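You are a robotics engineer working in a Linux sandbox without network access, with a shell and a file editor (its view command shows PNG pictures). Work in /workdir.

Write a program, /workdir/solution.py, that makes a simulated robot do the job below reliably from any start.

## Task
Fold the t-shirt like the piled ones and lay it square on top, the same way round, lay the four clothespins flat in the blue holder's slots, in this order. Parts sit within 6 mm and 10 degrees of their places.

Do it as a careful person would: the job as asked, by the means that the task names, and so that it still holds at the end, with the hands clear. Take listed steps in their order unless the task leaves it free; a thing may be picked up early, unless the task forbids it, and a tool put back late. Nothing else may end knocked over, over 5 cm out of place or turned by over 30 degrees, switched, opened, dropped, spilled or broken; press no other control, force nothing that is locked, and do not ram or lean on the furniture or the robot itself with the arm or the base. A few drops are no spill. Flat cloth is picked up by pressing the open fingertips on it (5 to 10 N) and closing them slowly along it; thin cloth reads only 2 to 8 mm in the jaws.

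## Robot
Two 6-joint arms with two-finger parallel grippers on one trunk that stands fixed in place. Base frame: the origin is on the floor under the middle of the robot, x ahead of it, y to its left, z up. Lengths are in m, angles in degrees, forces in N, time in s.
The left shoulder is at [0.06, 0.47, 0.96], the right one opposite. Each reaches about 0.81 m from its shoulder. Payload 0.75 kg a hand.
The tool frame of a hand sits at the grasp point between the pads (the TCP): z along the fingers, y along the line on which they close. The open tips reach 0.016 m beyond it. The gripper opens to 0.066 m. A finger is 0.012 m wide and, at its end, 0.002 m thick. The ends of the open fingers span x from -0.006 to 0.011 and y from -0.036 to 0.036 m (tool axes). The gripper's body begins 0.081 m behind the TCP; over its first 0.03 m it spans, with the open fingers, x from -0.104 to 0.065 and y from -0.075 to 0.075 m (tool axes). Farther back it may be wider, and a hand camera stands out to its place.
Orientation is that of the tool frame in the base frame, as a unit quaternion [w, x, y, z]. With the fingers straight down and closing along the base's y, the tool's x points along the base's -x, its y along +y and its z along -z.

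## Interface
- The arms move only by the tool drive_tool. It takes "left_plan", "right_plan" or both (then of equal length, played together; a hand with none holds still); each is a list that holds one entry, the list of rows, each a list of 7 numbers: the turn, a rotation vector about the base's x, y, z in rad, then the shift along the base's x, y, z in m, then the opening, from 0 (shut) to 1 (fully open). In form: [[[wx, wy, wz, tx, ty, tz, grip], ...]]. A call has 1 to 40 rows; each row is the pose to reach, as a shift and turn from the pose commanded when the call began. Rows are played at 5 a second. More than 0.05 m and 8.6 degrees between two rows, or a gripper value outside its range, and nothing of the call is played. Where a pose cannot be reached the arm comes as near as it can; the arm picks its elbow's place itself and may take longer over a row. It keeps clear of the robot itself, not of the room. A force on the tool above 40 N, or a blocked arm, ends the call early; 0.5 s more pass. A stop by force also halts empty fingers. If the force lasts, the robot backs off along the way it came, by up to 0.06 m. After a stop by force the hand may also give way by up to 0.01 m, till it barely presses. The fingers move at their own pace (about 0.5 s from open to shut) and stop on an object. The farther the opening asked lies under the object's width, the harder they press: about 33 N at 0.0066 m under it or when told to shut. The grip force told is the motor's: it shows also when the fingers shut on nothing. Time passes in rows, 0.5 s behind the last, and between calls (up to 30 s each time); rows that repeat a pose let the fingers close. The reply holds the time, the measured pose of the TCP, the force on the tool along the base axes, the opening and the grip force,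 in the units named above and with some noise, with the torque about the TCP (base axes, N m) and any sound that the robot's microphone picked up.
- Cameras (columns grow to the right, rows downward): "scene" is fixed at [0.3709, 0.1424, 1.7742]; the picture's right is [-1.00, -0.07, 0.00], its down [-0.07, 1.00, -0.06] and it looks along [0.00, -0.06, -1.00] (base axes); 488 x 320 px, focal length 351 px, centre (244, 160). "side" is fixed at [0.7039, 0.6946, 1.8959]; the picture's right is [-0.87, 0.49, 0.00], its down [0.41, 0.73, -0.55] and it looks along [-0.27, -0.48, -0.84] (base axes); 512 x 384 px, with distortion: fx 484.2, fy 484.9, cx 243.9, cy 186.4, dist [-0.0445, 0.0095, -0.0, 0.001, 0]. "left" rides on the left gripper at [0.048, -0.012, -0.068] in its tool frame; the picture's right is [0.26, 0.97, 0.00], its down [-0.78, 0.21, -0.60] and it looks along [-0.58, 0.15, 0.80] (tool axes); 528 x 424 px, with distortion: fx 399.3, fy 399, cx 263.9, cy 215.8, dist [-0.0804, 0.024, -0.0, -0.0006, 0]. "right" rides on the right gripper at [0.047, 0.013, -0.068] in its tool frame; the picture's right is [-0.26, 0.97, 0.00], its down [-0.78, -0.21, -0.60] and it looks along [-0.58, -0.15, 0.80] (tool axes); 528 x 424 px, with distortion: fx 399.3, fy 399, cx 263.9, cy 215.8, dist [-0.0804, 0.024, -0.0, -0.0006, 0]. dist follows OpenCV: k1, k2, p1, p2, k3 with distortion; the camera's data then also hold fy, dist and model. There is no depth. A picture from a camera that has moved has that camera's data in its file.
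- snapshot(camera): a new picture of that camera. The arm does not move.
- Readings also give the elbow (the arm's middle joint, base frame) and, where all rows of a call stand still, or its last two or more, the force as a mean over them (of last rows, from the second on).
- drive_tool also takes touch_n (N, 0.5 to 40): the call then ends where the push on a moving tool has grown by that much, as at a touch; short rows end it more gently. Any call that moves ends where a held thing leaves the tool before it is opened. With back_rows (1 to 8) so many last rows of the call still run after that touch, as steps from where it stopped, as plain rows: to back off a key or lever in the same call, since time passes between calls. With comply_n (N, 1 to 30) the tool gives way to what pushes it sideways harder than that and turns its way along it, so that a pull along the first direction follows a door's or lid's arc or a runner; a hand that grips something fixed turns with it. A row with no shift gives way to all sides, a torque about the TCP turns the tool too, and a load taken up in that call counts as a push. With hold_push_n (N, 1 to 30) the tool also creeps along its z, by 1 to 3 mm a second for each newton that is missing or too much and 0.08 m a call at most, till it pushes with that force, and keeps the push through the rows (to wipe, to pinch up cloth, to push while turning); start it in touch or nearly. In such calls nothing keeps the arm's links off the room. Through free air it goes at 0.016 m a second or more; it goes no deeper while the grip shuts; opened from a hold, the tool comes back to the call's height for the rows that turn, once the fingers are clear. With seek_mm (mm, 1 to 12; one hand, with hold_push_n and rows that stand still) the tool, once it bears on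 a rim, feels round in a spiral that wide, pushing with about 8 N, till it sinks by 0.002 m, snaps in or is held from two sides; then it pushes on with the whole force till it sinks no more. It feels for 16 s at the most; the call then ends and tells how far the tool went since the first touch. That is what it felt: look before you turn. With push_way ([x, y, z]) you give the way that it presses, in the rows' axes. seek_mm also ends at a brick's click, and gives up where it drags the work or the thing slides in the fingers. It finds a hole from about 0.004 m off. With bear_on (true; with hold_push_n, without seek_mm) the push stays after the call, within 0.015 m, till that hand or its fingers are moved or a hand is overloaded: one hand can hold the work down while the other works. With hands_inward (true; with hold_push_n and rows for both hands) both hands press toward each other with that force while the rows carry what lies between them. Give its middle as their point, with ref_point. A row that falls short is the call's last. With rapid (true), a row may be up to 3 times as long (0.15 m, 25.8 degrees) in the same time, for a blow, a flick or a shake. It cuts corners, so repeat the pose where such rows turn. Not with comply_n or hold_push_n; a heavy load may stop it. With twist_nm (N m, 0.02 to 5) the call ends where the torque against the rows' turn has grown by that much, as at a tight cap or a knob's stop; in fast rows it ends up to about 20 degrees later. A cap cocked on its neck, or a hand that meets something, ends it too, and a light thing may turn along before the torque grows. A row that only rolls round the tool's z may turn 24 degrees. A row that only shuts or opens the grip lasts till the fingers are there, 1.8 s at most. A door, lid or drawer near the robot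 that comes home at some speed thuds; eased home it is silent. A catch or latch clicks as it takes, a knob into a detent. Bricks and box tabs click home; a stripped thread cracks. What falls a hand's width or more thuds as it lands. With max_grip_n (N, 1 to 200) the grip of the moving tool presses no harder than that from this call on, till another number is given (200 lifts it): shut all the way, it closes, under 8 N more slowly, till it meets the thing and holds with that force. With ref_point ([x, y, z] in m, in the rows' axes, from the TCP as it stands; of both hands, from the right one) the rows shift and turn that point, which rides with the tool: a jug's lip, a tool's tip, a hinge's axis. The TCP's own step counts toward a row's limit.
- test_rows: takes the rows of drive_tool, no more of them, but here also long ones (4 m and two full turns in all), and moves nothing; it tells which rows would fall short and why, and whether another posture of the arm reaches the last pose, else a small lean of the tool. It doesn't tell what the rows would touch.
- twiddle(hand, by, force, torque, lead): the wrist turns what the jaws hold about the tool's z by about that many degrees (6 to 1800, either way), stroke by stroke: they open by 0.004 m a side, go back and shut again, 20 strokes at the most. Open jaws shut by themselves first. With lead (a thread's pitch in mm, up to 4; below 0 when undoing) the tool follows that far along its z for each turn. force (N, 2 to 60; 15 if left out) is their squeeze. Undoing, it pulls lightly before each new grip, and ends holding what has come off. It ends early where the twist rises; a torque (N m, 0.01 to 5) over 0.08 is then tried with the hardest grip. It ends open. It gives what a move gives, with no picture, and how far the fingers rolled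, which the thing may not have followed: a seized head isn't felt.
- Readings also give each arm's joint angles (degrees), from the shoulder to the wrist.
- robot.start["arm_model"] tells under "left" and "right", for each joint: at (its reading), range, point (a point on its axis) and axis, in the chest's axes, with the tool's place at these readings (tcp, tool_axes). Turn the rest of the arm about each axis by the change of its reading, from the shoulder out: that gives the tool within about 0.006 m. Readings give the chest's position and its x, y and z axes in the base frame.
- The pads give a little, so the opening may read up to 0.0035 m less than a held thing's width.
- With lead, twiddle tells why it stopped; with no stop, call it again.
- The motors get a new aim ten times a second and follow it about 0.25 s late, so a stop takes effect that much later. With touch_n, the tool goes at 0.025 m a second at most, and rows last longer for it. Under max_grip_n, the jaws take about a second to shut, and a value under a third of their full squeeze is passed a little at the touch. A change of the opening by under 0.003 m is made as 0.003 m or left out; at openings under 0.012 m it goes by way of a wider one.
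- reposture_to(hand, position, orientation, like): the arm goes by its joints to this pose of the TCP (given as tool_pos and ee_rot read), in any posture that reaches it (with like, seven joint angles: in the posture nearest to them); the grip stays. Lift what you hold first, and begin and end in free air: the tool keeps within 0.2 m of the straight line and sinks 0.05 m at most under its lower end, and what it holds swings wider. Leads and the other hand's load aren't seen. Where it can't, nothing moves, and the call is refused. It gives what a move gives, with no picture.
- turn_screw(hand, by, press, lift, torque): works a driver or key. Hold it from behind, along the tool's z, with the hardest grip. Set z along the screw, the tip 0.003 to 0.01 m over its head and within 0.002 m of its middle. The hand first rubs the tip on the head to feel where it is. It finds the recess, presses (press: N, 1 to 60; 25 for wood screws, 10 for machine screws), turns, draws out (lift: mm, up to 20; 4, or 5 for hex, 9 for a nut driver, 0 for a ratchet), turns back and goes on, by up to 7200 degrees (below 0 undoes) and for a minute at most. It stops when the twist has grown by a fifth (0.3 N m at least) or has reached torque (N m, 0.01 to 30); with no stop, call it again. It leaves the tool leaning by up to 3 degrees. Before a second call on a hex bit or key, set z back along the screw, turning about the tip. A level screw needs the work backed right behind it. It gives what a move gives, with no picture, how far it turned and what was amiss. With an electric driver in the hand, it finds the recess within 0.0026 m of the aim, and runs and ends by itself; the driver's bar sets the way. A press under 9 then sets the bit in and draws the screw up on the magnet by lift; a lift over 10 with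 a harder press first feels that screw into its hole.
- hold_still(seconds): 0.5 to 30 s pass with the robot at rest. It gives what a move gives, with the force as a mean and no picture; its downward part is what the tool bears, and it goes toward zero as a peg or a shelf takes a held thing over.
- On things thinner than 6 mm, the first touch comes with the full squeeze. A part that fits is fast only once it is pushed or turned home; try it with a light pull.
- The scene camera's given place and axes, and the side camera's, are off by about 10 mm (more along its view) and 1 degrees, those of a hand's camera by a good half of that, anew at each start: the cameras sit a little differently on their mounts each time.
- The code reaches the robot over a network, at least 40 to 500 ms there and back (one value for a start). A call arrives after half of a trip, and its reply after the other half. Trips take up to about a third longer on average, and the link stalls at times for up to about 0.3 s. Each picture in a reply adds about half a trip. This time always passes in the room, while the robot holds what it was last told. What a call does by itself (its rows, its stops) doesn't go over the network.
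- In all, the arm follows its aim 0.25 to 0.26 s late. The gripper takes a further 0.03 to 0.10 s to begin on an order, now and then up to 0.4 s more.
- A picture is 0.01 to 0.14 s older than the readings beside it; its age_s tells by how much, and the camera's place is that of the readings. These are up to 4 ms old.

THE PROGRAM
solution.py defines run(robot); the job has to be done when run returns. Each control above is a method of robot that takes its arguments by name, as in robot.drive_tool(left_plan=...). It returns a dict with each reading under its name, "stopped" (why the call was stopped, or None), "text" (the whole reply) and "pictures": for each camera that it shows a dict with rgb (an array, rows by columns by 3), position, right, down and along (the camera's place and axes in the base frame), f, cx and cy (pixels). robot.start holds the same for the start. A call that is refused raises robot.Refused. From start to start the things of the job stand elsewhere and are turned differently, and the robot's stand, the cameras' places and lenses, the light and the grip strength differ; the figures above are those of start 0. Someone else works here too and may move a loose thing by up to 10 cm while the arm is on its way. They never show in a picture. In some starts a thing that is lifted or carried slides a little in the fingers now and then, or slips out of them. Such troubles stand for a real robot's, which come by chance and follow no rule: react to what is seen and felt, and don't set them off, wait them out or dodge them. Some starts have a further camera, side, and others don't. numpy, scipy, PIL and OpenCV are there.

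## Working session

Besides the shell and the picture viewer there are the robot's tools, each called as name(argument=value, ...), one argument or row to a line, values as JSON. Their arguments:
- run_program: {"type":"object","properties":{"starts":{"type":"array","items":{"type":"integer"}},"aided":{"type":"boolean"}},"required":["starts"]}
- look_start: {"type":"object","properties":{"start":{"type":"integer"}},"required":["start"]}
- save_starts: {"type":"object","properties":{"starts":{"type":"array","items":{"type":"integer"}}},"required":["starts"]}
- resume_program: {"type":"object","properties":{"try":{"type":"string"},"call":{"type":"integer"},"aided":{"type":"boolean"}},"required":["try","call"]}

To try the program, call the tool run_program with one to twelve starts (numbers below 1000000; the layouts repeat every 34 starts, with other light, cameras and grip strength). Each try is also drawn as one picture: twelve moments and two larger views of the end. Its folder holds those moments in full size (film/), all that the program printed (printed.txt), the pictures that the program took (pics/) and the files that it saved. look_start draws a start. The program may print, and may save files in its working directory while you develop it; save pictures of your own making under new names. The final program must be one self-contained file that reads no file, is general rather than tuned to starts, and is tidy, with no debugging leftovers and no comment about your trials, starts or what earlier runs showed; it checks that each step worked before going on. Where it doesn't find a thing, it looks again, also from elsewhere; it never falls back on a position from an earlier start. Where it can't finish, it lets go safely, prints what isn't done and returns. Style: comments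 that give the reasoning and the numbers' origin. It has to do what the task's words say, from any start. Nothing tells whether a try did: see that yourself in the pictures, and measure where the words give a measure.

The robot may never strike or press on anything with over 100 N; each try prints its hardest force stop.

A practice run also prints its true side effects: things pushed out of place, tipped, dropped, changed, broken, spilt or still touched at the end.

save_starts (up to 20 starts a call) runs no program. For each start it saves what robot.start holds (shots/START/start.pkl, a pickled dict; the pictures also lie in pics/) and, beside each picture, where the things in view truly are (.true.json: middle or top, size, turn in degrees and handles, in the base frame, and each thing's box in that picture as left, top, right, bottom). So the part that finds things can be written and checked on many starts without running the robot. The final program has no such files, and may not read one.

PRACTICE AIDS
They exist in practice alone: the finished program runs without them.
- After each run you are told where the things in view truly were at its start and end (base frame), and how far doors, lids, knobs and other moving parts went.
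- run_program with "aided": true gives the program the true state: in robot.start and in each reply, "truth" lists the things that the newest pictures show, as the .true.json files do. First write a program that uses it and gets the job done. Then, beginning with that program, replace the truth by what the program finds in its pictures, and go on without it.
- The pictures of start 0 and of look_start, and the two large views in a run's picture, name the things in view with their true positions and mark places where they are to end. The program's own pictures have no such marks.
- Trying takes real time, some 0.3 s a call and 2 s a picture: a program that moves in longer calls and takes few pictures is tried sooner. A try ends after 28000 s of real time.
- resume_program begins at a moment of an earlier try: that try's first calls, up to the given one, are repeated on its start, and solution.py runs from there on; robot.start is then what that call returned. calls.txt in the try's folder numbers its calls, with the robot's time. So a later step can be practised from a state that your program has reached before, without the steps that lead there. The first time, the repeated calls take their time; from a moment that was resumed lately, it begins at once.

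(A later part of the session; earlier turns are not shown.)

run_program(
  starts=[5013,3,12,5,20,17,30,15],
  aided=true,
)

```text
start 5013: the program ran to its end; ended at 329 s after 186 calls; force stops 0; side effects: none; picture: runs/050_start5013/film.png
truly, at the start (base frame, m): orange t-shirt middle [0.549, 0.295, 0.742], its own corners (two of the hem, then the upper outer ends) [[0.315, 0.132, 0.742], [0.32, 0.465, 0.742], [0.667, 0.546, 0.743], [0.66, 0.041, 0.743]], the middle of its top edge [0.752, 0.292, 0.742], 100% lying open; blue holder middle [0.437, -0.204, 0.746], turned -100.0 degrees; clothespin middle [0.342, 0.063, 0.748], turned 102.0 degrees; clothespin middle [0.394, -0.045, 0.748], turned 105.0 degrees; clothespin middle [0.437, -0.048, 0.748], turned 88.0 degrees; clothespin middle [0.527, 0.018, 0.748], turned -104.0 degrees; folded orange t-shirt middle [0.699, -0.095, 0.771], turned -96.0 degrees; folded orange t-shirt middle [0.709, -0.098, 0.75], turned -99.0 degrees
truly, at the end (base frame, m): orange t-shirt middle [0.549, 0.295, 0.742], its own corners (two of the hem, then the upper outer ends) [[0.315, 0.132, 0.742], [0.32, 0.465, 0.742], [0.667, 0.546, 0.743], [0.66, 0.041, 0.743]], the middle of its top edge [0.752, 0.292, 0.742], 100% lying open; blue holder middle [0.437, -0.204, 0.746], turned -100.0 degrees; clothespin middle [0.443, -0.158, 0.754], turned -11.0 degrees; clothespin middle [0.429, -0.254, 0.754], turned -10.0 degrees; clothespin middle [0.432, -0.22, 0.754], turned -10.0 degrees; clothespin middle [0.44, -0.188, 0.754], turned -9.0 degrees; mustard pot middle [0.397, 0.679, 0.757], turned 90.0 degrees; pepper pot middle [0.357, 0.734, 0.768], turned 90.0 degrees; salt pot middle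 [0.432, 0.734, 0.768], turned 90.0 degrees; egg spoon middle [0.395, 0.785, 0.748], turned -88.0 degrees

start 3: the program ran to its end; ended at 453 s after 182 calls; force stops 0; side effects: ps pin1 on the floor; picture: runs/050_start3/film.png
truly, at the start (base frame, m): orange t-shirt middle [0.529, 0.22, 0.742], its own corners (two of the hem, then the upper outer ends) [[0.301, 0.049, 0.742], [0.294, 0.382, 0.742], [0.639, 0.475, 0.743], [0.649, -0.03, 0.743]], the middle of its top edge [0.732, 0.224, 0.742], 100% lying open; blue holder middle [0.382, -0.278, 0.746], turned -179.0 degrees; clothespin middle [0.299, -0.152, 0.748], turned 86.0 degrees; clothespin middle [0.26, -0.214, 0.748], turned 98.0 degrees; clothespin middle [0.332, -0.046, 0.748], turned -66.0 degrees; clothespin middle [0.418, -0.129, 0.748], turned 59.0 degrees; folded orange t-shirt middle [0.617, -0.207, 0.771], turned -73.0 degrees; folded orange t-shirt middle [0.627, -0.196, 0.75], turned -76.0 degrees
truly, at the end (base frame, m): orange t-shirt middle [0.529, 0.22, 0.742], its own corners (two of the hem, then the upper outer ends) [[0.301, 0.049, 0.742], [0.294, 0.382, 0.742], [0.639, 0.475, 0.743], [0.649, -0.03, 0.743]], the middle of its top edge [0.732, 0.224, 0.742], 100% lying open; blue holder middle [0.191, 0.113, 0.052], turned 110.0 degrees; clothespin middle [0.299, -0.152, 0.748], turned 86.0 degrees; clothespin middle [0.167, -0.119, 0.007], turned -64.0 degrees; clothespin middle [0.351, -0.038, 0.747], turned -68.0 degrees; clothespin middle [0.418, -0.129, 0.748], turned 59.0 degrees; mustard pot middle [0.347, 0.579, 0.757], turned 90.0 degrees; pepper pot middle [0.307, 0.634, 0.768], turned 90.0 degrees; salt pot middle [0.382, 0.634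, 0.768], turned 90.0 degrees; egg spoon middle [0.345, 0.685, 0.748], turned -88.0 degrees; egg spoon middle [0.345, 0.734, 0.748], turned -92.0 degrees
The clothespins are not done: the holder was not found

start 12: the program ran to its end; ended at 460 s after 226 calls; force stops 0; side effects: ps pin0 on the floor; picture: runs/050_start12/film.png
truly, at the start (base frame, m): orange t-shirt middle [0.534, 0.217, 0.742], its own corners (two of the hem, then the upper outer ends) [[0.306, 0.047, 0.742], [0.3, 0.379, 0.742], [0.645, 0.471, 0.743], [0.653, -0.033, 0.743]], the middle of its top edge [0.737, 0.221, 0.742], 100% lying open; blue holder middle [0.361, -0.315, 0.746], turned -164.0 degrees; clothespin middle [0.279, -0.071, 0.748], turned 82.0 degrees; clothespin middle [0.326, -0.051, 0.748], turned -90.0 degrees; clothespin middle [0.407, -0.035, 0.748], turned 102.0 degrees; clothespin middle [0.358, -0.17, 0.748], turned -82.0 degrees; folded orange t-shirt middle [0.627, -0.218, 0.771], turned -80.0 degrees; folded orange t-shirt middle [0.638, -0.206, 0.75], turned -82.0 degrees
truly, at the end (base frame, m): orange t-shirt middle [0.534, 0.217, 0.742], its own corners (two of the hem, then the upper outer ends) [[0.306, 0.047, 0.742], [0.3, 0.379, 0.742], [0.645, 0.471, 0.743], [0.653, -0.033, 0.743]], the middle of its top edge [0.737, 0.221, 0.742], 100% lying open; blue holder middle [0.374, -0.155, 0.746], turned 53.0 degrees; clothespin middle [-0.045, -0.325, 0.008], turned 166.0 degrees; clothespin middle [0.364, -0.168, 0.754], turned 142.0 degrees; clothespin middle [0.343, -0.192, 0.754], turned -37.0 degrees; clothespin middle [0.467, -0.028, 0.748], turned -97.0 degrees; mustard pot middle [0.347, 0.579, 0.757], turned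 90.0 degrees; breakfast tray middle [0.547, 0.783, 0.751], turned -90.0 degrees
The clothespins are not done: not all of them are in the holder

start 5: the program ran to its end; ended at 464 s after 253 calls; force stops 0; side effects: none; picture: runs/050_start5/film.png
truly, at the start (base frame, m): orange t-shirt middle [0.527, 0.249, 0.742], its own corners (two of the hem, then the upper outer ends) [[0.328, 0.045, 0.742], [0.27, 0.373, 0.742], [0.596, 0.518, 0.743], [0.684, 0.02, 0.743]], the middle of its top edge [0.727, 0.284, 0.742], 100% lying open; blue holder middle [0.29, -0.233, 0.746], turned -84.0 degrees; clothespin middle [0.252, -0.077, 0.748], turned 89.0 degrees; clothespin middle [0.294, -0.081, 0.748], turned -91.0 degrees; clothespin middle [0.455, -0.009, 0.748], turned 78.0 degrees; clothespin middle [0.369, 0.004, 0.748], turned -123.0 degrees; folded orange t-shirt middle [0.587, -0.187, 0.771], turned -95.0 degrees; folded orange t-shirt middle [0.597, -0.189, 0.75], turned -98.0 degrees
truly, at the end (base frame, m): orange t-shirt middle [0.527, 0.249, 0.742], its own corners (two of the hem, then the upper outer ends) [[0.328, 0.045, 0.742], [0.27, 0.373, 0.742], [0.596, 0.518, 0.743], [0.684, 0.02, 0.743]], the middle of its top edge [0.727, 0.284, 0.742], 100% lying open; blue holder middle [0.29, -0.238, 0.746], turned -84.0 degrees; clothespin middle [0.288, -0.222, 0.754], turned 7.0 degrees; clothespin middle [0.285, -0.191, 0.754], turned -174.0 degrees; clothespin middle [0.297, -0.286, 0.754], turned 6.0 degrees; clothespin middle [0.291, -0.253, 0.754], turned -174.0 degrees; mustard pot middle [0.297, 0.629, 0.757], turned 90.0 degrees; salt pot middle [0.332, 0.684, 0.768], turned 90.0 degrees; pepper pot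 middle [0.257, 0.684, 0.768], turned 90.0 degrees; egg spoon middle [0.295, 0.735, 0.748], turned -88.0 degrees; egg spoon middle [0.295, 0.784, 0.748], turned -92.0 degrees

start 20: the program ran to its end; ended at 661 s after 321 calls; force stops 0; side effects: ps holder on the floor; ps pin0 on the floor; ps pin1 on the floor; ps pin2 on the floor; ps pin3 on the floor; picture: runs/050_start20/film.png
truly, at the start (base frame, m): orange t-shirt middle [0.504, 0.249, 0.742], its own corners (two of the hem, then the upper outer ends) [[0.267, 0.091, 0.742], [0.278, 0.423, 0.742], [0.627, 0.497, 0.743], [0.61, -0.007, 0.743]], the middle of its top edge [0.707, 0.242, 0.742], 100% lying open; blue holder middle [0.377, -0.292, 0.746], turned 170.0 degrees; clothespin middle [0.29, -0.132, 0.748], turned 73.0 degrees; clothespin middle [0.353, -0.052, 0.748], turned -90.0 degrees; clothespin middle [0.44, -0.036, 0.748], turned -56.0 degrees; clothespin middle [0.533, -0.085, 0.748], turned 155.0 degrees; folded orange t-shirt middle [0.587, -0.249, 0.771], turned -89.0 degrees; folded orange t-shirt middle [0.597, -0.245, 0.75], turned -91.0 degrees
truly, at the end (base frame, m): orange t-shirt middle [0.504, 0.249, 0.742], its own corners (two of the hem, then the upper outer ends) [[0.267, 0.091, 0.742], [0.278, 0.423, 0.742], [0.627, 0.497, 0.743], [0.61, -0.007, 0.743]], the middle of its top edge [0.707, 0.242, 0.742], 100% lying open; blue holder middle [0.739, 0.341, 0.006], turned 83.0 degrees; clothespin middle [0.584, -0.103, 0.007], turned 138.0 degrees; clothespin middle [0.73, -0.195, 0.008], turned -134.0 degrees; clothespin middle [0.228, -0.2, 0.007], turned -135.0 degrees; clothespin middle [0.317, -0.005, 0.008], turned 50.0 degrees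; mustard pot middle [0.347, 0.579, 0.757], turned 90.0 degrees; pepper pot middle [0.307, 0.634, 0.768], turned 90.0 degrees; salt pot middle [0.382, 0.634, 0.768], turned 90.0 degrees; egg spoon middle [0.344, 0.686, 0.748], turned -88.0 degrees; egg spoon middle [0.344, 0.734, 0.748], turned -92.0 degrees; egg cup middle [0.309, 0.797, 0.758], turned 90.0 degrees; egg cup middle [0.381, 0.797, 0.758], turned 90.0 degrees; breakfast tray middle [0.547, 0.784, 0.751], turned -90.0 degrees
The clothespins are not done: the holder was not found

start 17: the program ran to its end; ended at 290 s after 165 calls; force stops 0; side effects: none; picture: runs/050_start17/film.png
truly, at the start (base frame, m): orange t-shirt middle [0.495, 0.208, 0.742], its own corners (two of the hem, then the upper outer ends) [[0.277, 0.025, 0.742], [0.251, 0.357, 0.742], [0.59, 0.469, 0.743], [0.629, -0.034, 0.743]], the middle of its top edge [0.697, 0.224, 0.742], 100% lying open; blue holder middle [0.289, -0.309, 0.746], turned -82.0 degrees; clothespin middle [0.324, -0.051, 0.748], turned 109.0 degrees; clothespin middle [0.254, -0.03, 0.748], turned -71.0 degrees; clothespin middle [0.256, -0.148, 0.748], turned 64.0 degrees; clothespin middle [0.391, -0.198, 0.748], turned -75.0 degrees; folded orange t-shirt middle [0.63, -0.215, 0.771], turned -70.0 degrees; folded orange t-shirt middle [0.639, -0.206, 0.75], turned -72.0 degrees
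truly, at the end (base frame, m): orange t-shirt middle [0.495, 0.208, 0.742], its own corners (two of the hem, then the upper outer ends) [[0.277, 0.025, 0.742], [0.251, 0.357, 0.742], [0.59, 0.469, 0.743], [0.629, -0.034, 0.743]], the middle of its top edge [0.697, 0.224, 0.742], 100% lying open; blue holder middle [0.291, -0.311, 0.746], turned -83.0 degrees; clothespin middle [0.294, -0.326, 0.754], turned 8.0 degrees; clothespin middle [0.296, -0.359, 0.754], turned -174.0 degrees; clothespin middle [0.289, -0.296, 0.754], turned 6.0 degrees; clothespin middle [0.283, -0.263, 0.754], turned -172.0 degrees; mustard pot middle [0.297, 0.579, 0.757], turned 90.0 degrees; salt pot middle [0.332, 0.634, 0.768], turned 90.0 degrees; pepper pot middle [0.257, 0.634, 0.768], turned 90.0 degrees; breakfast tray middle [0.497, 0.783, 0.751], turned -90.0 degrees

start 30: the program ran to its end; ended at 463 s after 224 calls; force stops 0; side effects: ps holder is still touched; ps pin3 is still touched; picture: runs/050_start30/film.png
truly, at the start (base frame, m): orange t-shirt middle [0.497, 0.295, 0.742], its own corners (two of the hem, then the upper outer ends) [[0.271, 0.121, 0.742], [0.26, 0.454, 0.742], [0.603, 0.552, 0.743], [0.621, 0.047, 0.743]], the middle of its top edge [0.7, 0.303, 0.742], 100% lying open; blue holder middle [0.283, -0.248, 0.746], turned 13.0 degrees; clothespin middle [0.373, -0.021, 0.748], turned 61.0 degrees; clothespin middle [0.281, -0.11, 0.748], turned -83.0 degrees; clothespin middle [0.265, -0.026, 0.748], turned 180.0 degrees; clothespin middle [0.377, -0.097, 0.748], turned 11.0 degrees; folded orange t-shirt middle [0.59, -0.137, 0.771], turned -105.0 degrees; folded orange t-shirt middle [0.599, -0.137, 0.75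], turned -108.0 degrees
truly, at the end (base frame, m): orange t-shirt middle [0.497, 0.295, 0.742], its own corners (two of the hem, then the upper outer ends) [[0.271, 0.121, 0.742], [0.26, 0.454, 0.742], [0.603, 0.552, 0.743], [0.621, 0.047, 0.743]], the middle of its top edge [0.7, 0.303, 0.742], 100% lying open; blue holder middle [0.32, -0.5, 1.02], turned -88.0 degrees; clothespin middle [0.373, -0.021, 0.748], turned 61.0 degrees; clothespin middle [0.321, -0.455, 1.032], turned -176.0 degrees; clothespin middle [0.265, -0.026, 0.748], turned 180.0 degrees; clothespin middle [0.323, -0.487, 1.029], turned 2.0 degrees; mustard pot middle [0.297, 0.629, 0.757], turned 90.0 degrees
The clothespins are not done: the holder was not found

start 15: the program ran to its end; ended at 423 s after 179 calls; force stops 0; side effects: ps pin1 on the floor; picture: runs/050_start15/film.png
truly, at the start (base frame, m): orange t-shirt middle [0.549, 0.295, 0.742], its own corners (two of the hem, then the upper outer ends) [[0.315, 0.132, 0.742], [0.32, 0.465, 0.742], [0.667, 0.546, 0.743], [0.66, 0.041, 0.743]], the middle of its top edge [0.752, 0.292, 0.742], 100% lying open; blue holder middle [0.437, -0.204, 0.746], turned -100.0 degrees; clothespin middle [0.342, 0.063, 0.748], turned 102.0 degrees; clothespin middle [0.394, -0.045, 0.748], turned 105.0 degrees; clothespin middle [0.437, -0.048, 0.748], turned 88.0 degrees; clothespin middle [0.527, 0.018, 0.748], turned -104.0 degrees; folded orange t-shirt middle [0.699, -0.095, 0.771], turned -96.0 degrees; folded orange t-shirt middle [0.709, -0.098, 0.75], turned -99.0 degrees
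truly, at the end (base frame, m): orange t-shirt middle [0.549, 0.295, 0.742], its own corners (two of the hem, then the upper outer ends) [[0.315, 0.132, 0.742], [0.32, 0.465, 0.742], [0.667, 0.546, 0.743], [0.66, 0.041, 0.743]], the middle of its top edge [0.752, 0.292, 0.742], 100% lying open; blue holder middle [0.401, -0.294, 0.746], turned -17.0 degrees; clothespin middle [0.342, 0.063, 0.748], turned 102.0 degrees; clothespin middle [0.194, -0.65, 0.008], turned -81.0 degrees; clothespin middle [0.437, -0.048, 0.748], turned 88.0 degrees; clothespin middle [0.527, 0.018, 0.748], turned -104.0 degrees; mustard pot middle [0.397, 0.679, 0.757], turned 90.0 degrees; pepper pot middle [0.357, 0.734, 0.768], turned 90.0 degrees; salt pot middle [0.432, 0.734, 0.768], turned 90.0 degrees; egg spoon middle [0.395, 0.785, 0.748], turned -88.0 degrees; egg spoon middle [0.395, 0.834, 0.748], turned -92.0 degrees
The clothespins are not done: the holder was not found
```

View /workdir/pics/b.png

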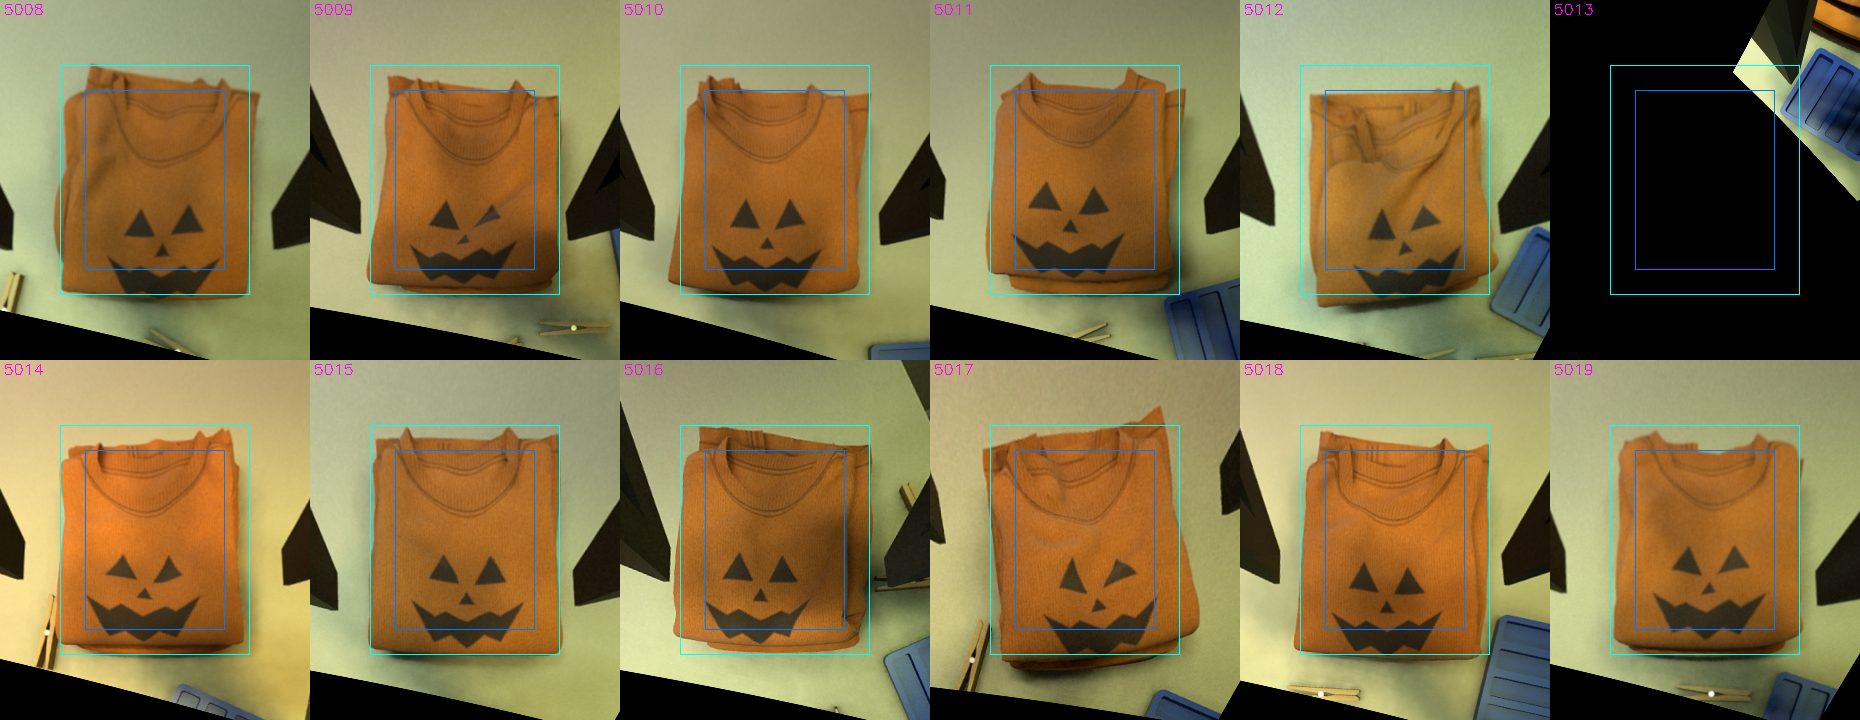

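View /workdir/pics/a.png

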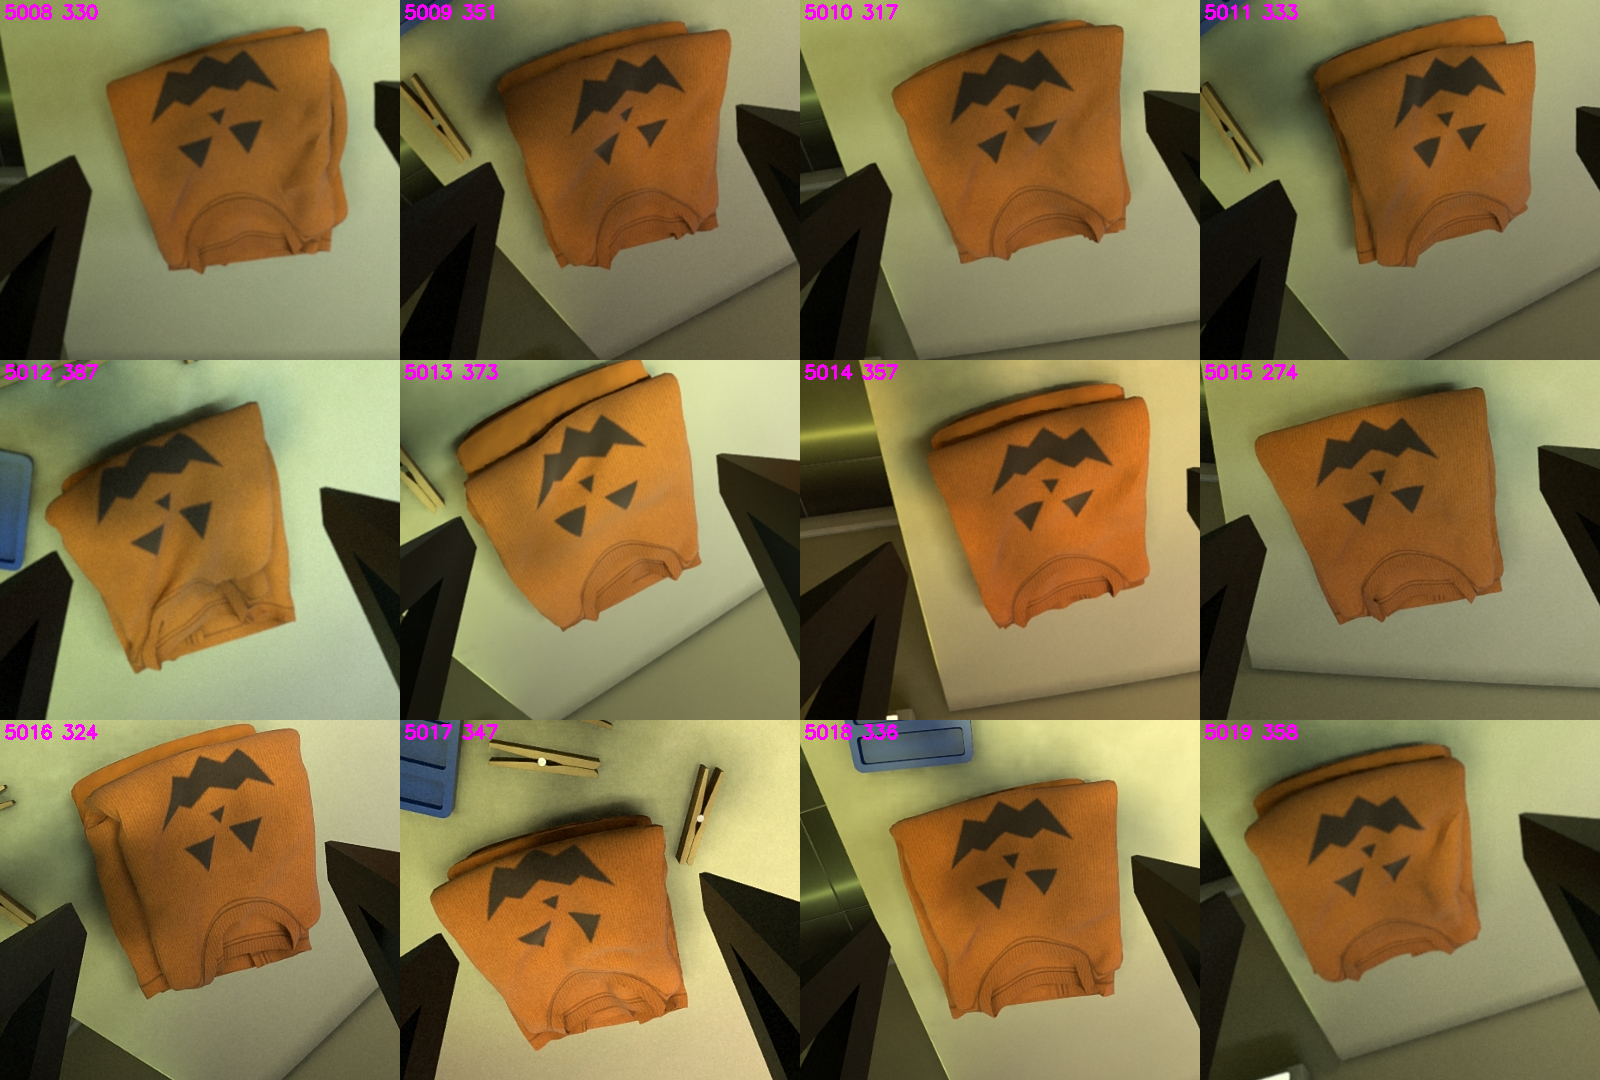

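```bash
cd /workdir; for s in 5013 3 12 5 20 17 30 15; do echo "=== $s"; grep -E "offsets|opened|eased|^pick|sink 1 " runs/050_start$s/log.txt | cut -c1-150 | head -17; done
```

```text
=== 5013
offsets [-1.49 -1.02 -0.7   4.65 -0.45 -2.24] [-9.3 -3.3 -8.5]
pick right [ 0.393 -0.045] (3.1, 0, False) 0.0139
  sink 1 [ 0.  -1.  -1.2] [1.6 0.8 0.4] 0.0139
   opened 0.0271 z 14.8 21.5 [-1.8 -1.1 -2.6] 0.0 153.3 None
pick right [ 0.436 -0.048] (1.8, 0, False) 0.0139
  sink 1 [-1.4  0.   0.4] [-3.6 -3.   0.9] 0.0139
   opened 0.0267 z 16.4 20.7 [ 1.5  0.  -1.4] 0.0 189.2 None
pick left [0.527 0.02 ] (1.0, 10, False) 0.0139
   opened 0.0267 z 10.3 11.9 [ 3.7 -4.  -2.4] 0.1 230.4 None
pick right [ 0.473 -0.005] (0.7, 9, False) 0.0139
  sink 1 [ 1.   1.  -0.2] [0.1 0.2 1.3] 0.0139
   opened 0.0267 z 15.8 20.4 [ 0.7  0.5 -1.5] 0.1 269.7 None
pick right [0.343 0.062] (0.6, 7, False) 0.0139
  sink 1 [-0.9  0.3 -0.3] [-2.8 -2.6  2.7] 0.0139
   opened 0.0267 z 15.7 20.2 [ 1.5  1.5 -0.7] 0.0 306.6 None
=== 3
offsets [ 0.99  0.41 -0.51 -3.53  1.26 -2.37] [1.4 2.9 0.3]
pick right [ 0.26  -0.211] (0.8, 0, False) 0.0137
  sink 1 [-0.2 -0.2  0.1] [-0.2  1.2  0.7] 0.0137
   opened 0.0171 z 11.1 20.9 [-1.1  0.  -1.4] 0.1 148.3 None
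   eased 0.0144 z 11.1 21.2 [-0.1 -0.3  0. ] 1.3 149.8 None
   opened 0.0171 z 11.1 20.7 [ 3.5  1.7 -0.6] 0.2 156.9 None
   eased 0.0148 z 11.1 20.9 [ 2.9  1.7 -0.2] 1.3 158.3 None
   opened 0.0163 z 11.1 27.5 [-0.6  1.  -2.6] 0.0 165.6 None
   eased 0.0141 z 11.1 27.9 [-0.7  0.6 -0.2] 17.9 167.1 None
   opened 0.0156 z 11.1 32.7 [ 1.2 -0.1 -2.7] 0.0 174.6 None
   eased 0.0156 z 11.1 32.7 [ 1.9  0.5 -1.5] 0.0 175.8 None
=== 12
offsets [-0.63 -0.5   0.1   2.24 -0.86  3.24] [-3.9 -2.2 -2.6]
pick right [ 0.36  -0.168] (-0.0, 0, False) 0.0139
  sink 1 [ 0.2 -1.6 -1.3] [-2.7 -1.2  1.5] 0.0135
   opened 0.0267 z 9.7 17.1 [-1.  -0.4 -2.4] 0.1 141.1 None
pick right [ 0.28  -0.071] (-1.6, 0, False) 0.0135
  sink 1 [-0.3  0.6 -0.2] [-3.5 -1.2  0.7] 0.0135
   opened 0.0168 z 10.8 17.7 [ 2.4  2.  -2.4] 0.1 179.3 None
   eased 0.0142 z 10.8 18.0 [-0.2  1.1  0.7] 1.9 180.8 None
   opened 0.0162 z 10.8 21.9 [-0.5 -0.1 -3.4] 0.0 188.6 None
   eased 0.0135 z 10.8 22.1 [ 2.1  0.5 -3.2] 12.6 190.1 None
   opened 0.0162 z 10.8 24.9 [ 1.7  1.1 -3. ] 0.1 197.6 None
   eased 0.0135 z 10.8 25.0 [ 2.   0.8 -3.4] 19.7 199.1 None
   opened 0.0165 z 10.8 35.4 [ 0.8 -0.5 -4.3] 0.0 207.0 None
   eased 0.0142 z 10.8 35.6 [ 0.5  0.1 -2.7] 2.3 208.4 None
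pick right [ 0.396 -0.154] None 0.066
pick right [ 0.393 -0.11 ] None 0.066
pick right [ 0.427 -0.114] None 0.066
=== 5
offsets [ 0.71  0.17 -0.53 -3.07 -0.22 -3.64] [-5.1  2.1 -1. ]
pick right [ 0.295 -0.081] (-0.7, 0, False) 0.0137
  sink 1 [-0.7  0.2 -0.1] [-0.3  0.9  0.6] 0.0137
   opened 0.0166 z 8.9 13.5 [ 1.7  2.1 -3.7] 0.2 185.0 None
   eased 0.0144 z 8.9 13.6 [ 0.9  1.7 -1.1] 2.1 186.6 None
   opened 0.0274 z 8.9 20.2 [ 0.7  0.9 -1.3] 0.1 190.1 None
pick right [ 0.253 -0.076] (0.9, 0, False) 0.0137
  sink 1 [-1.4  0.4  0. ] [-1.4 -2.   1.4] 0.0137
   opened 0.0169 z 9.0 15.9 [ 0.3  1.6 -3.1] 0.0 231.9 None
   eased 0.0144 z 9.0 16.5 [ 2.   1.7 -2.4] 1.3 233.5 None
   opened 0.0266 z 9.0 19.6 [-0.6 -0.2 -2.2] 0.1 236.5 None
pick right [0.37  0.005] (-3.4, 1, False) 0.014
  sink 1 [-1.1 -0.3 -0.2] [-0.9 -0.6  2.4] 0.014
   opened 0.027 z 8.8 15.3 [ 0.8 -0.2 -1.5] 0.0 271.9 None
pick right [ 0.456 -0.009] (-2.4, 7, False) 0.0137
  sink 1 [1.5 0.4 0.1] [-1.5 -2.3  1.5] 0.0137
   opened 0.0266 z 9.1 15.3 [ 2.7  2.  -2.6] 0.0 309.9 None
=== 20
offsets [-0.67 -0.67  0.54  2.92  0.84  3.13] [ 5.2 -2.5 -0.9]
pick right [ 0.294 -0.131] (1.0, 0, False) 0.0137
  sink 1 [ 0.6  0.8 -0.4] [-3.1 -2.3  2.4] 0.0137
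   opened 0.016 z 8.6 14.8 [ 1.2  0.9 -3.3] 0.0 131.7 None
   eased 0.016 z 8.6 14.9 [ 1.2  0.  -4. ] 0.0 132.9 None
   opened 0.016 z 8.6 18.4 [ 2.2  1.7 -4.5] 0.0 140.1 None
   eased 0.0162 z 8.6 18.5 [ 1.4  1.  -3.1] 0.1 141.3 None
   opened 0.0162 z 8.6 25.1 [ 0.1  0.6 -4.3] 0.0 148.5 None
   eased 0.0137 z 8.6 25.8 [ 0.   0.7 -2.9] 21.5 149.7 None
   opened 0.0266 z 8.6 32.6 [ 2.   1.8 -1.8] 0.1 152.3 None
pick right [ 0.354 -0.053] (-0.2, 0, False) 0.0137
  sink 1 [-1.4 -1.1  0.3] [ 1.6 -0.2  2.6] 0.0137
   opened 0.0266 z 9.3 17.5 [ 2.  -0.7 -2.7] 0.1 182.1 None
pick right [ 0.533 -0.083] (-1.3, 4, False) 0.014
  sink 1 [-0.9 -1.6  0.9] [2.3 0.6 3.8] 0.0137
   opened 0.0165 z 9.9 12.9 [ 3.5  1.1 -3.4] 0.0 223.9 None
   eased 0.0137 z 9.9 13.1 [ 1.3  0.  -2.2] 20.3 225.3 None
=== 17
offsets [-0.02 -0.76  0.51  1.02  1.52 -1.02] [ 7.6 -3.6 -2.7]
pick right [ 0.393 -0.199] (-1.1, 0, False) 0.0138
  sink 1 [-0.2  1.2  1.2] [-2.1  0.4  8.7] 0.0138
  sink 1 [1.  0.6 1.4] [ 1.2  0.9 10.5] 0.0138
  sink 1 [-0.6 -0.2  0.5] [-2.5 -2.   2.5] 0.0138
   opened 0.0267 z 16.5 24.7 [ 2.1  1.8 -2.2] 0.0 164.7 None
pick right [ 0.258 -0.15 ] (-3.8, 0, False) 0.0136
  sink 1 [-0.3 -1.4 -0.7] [-2.7 -0.8  1.1] 0.0136
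   opened 0.0276 z 15.3 23.1 [-0.2 -1.5 -3.1] 0.1 196.8 None
pick right [ 0.327 -0.051] (1.6, 0, False) 0.0138
  sink 1 [1.5 1.8 0.8] [-1.8 -0.3  2. ] 0.0138
   opened 0.0267 z 16.8 24.8 [ 0.  -0.5 -2.7] 0.1 233.1 None
pick right [ 0.258 -0.033] (1.0, 0, False) 0.0138
  sink 1 [ 0.2 -0.9  1.2] [ 1.1 -0.2  1.3] 0.0138
   opened 0.0269 z 17.2 24.4 [ 1.3  0.3 -2. ] 0.1 268.7 None
=== 30
offsets [ 0.6   0.26 -0.96 -2.52  0.63  2.41] [-5.3  2.1 -2.6]
pick right [ 0.282 -0.099] (3.4, 0, False) 0.0136
  sink 1 [ 0.3 -0.4  2.1] [-3.7 -4.7  9.7] 0.0136
  sink 1 [0.6 1.4 3.1] [-1.3 -0.5 14.2] 0.0136
  sink 1 [-0.1 -0.2  0.9] [-1.7  0.4  5.7] 0.0136
   opened 0.0174 z 16.9 22.2 [ 0.4  1.  -3.7] 0.1 123.6 None
   eased 0.0145 z 16.9 22.3 [ 0.8  1.6 -3.7] 0.7 124.8 None
   opened 0.0168 z 16.9 26.0 [-0.6 -0.5 -2.5] 0.1 132.4 None
   eased 0.0142 z 16.9 25.8 [0.6 0.2 0.1] 1.4 133.6 None
   opened 0.0273 z 16.9 33.7 [ 0.9 -0.5 -2.9] 0.0 136.0 None
pick right [ 0.379 -0.093] (-0.1, 0, False) 0.0136
  sink 1 [1.2 0.7 3.9] [-1.7 -6.  26.9] 0.0136
  sink 1 [1.4 1.  4. ] [ 0.5 -2.8 19.5] 0.0136
  sink 1 [0.3 0.4 0.9] [-0.6 -1.4 10.6] 0.0136
  sink 1 [ 0.1 -0.3  0.9] [-2.9 -3.7  6.4] 0.0136
   opened 0.0162 z 16.9 27.4 [ 0.  -0.1  0.5] 0.0 180.6 None
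   eased 0.0136 z 16.9 29.2 [-2.  -0.8  9. ] 23.0 181.6 None
=== 15
offsets [-1.56 -1.28 -0.13  4.79 -0.82 -2.96] [-7.6 -3.  -8.3]
pick right [ 0.393 -0.045] (1.8, 0, False) 0.0138
  sink 1 [ 0.6 -0.5  0.4] [1.  1.2 1.8] 0.0138
   opened 0.0177 z 16.4 27.2 [-1.8 -0.6  0.2] 0.1 138.9 None
   eased 0.0143 z 16.4 27.7 [-1.1 -0.5  2.7] 1.7 140.3 None
   opened 0.0179 z 16.4 25.8 [4. 2. 0.] 0.1 147.3 None
   eased 0.0146 z 16.4 25.9 [1.6 0.6 2.5] 1.9 148.7 None
   opened 0.0174 z 16.4 32.7 [ 0.3  0.5 -1.4] 0.0 155.8 None
   eased 0.0146 z 16.4 33.5 [-0.5 -0.2  1.6] 0.6 157.0 None
   opened 0.0164 z 16.4 37.2 [ 3.6  1.7 -1.6] 0.1 164.4 None
   eased 0.0138 z 16.4 37.7 [2.1 1.5 0.8] 24.1 166.3 None
```

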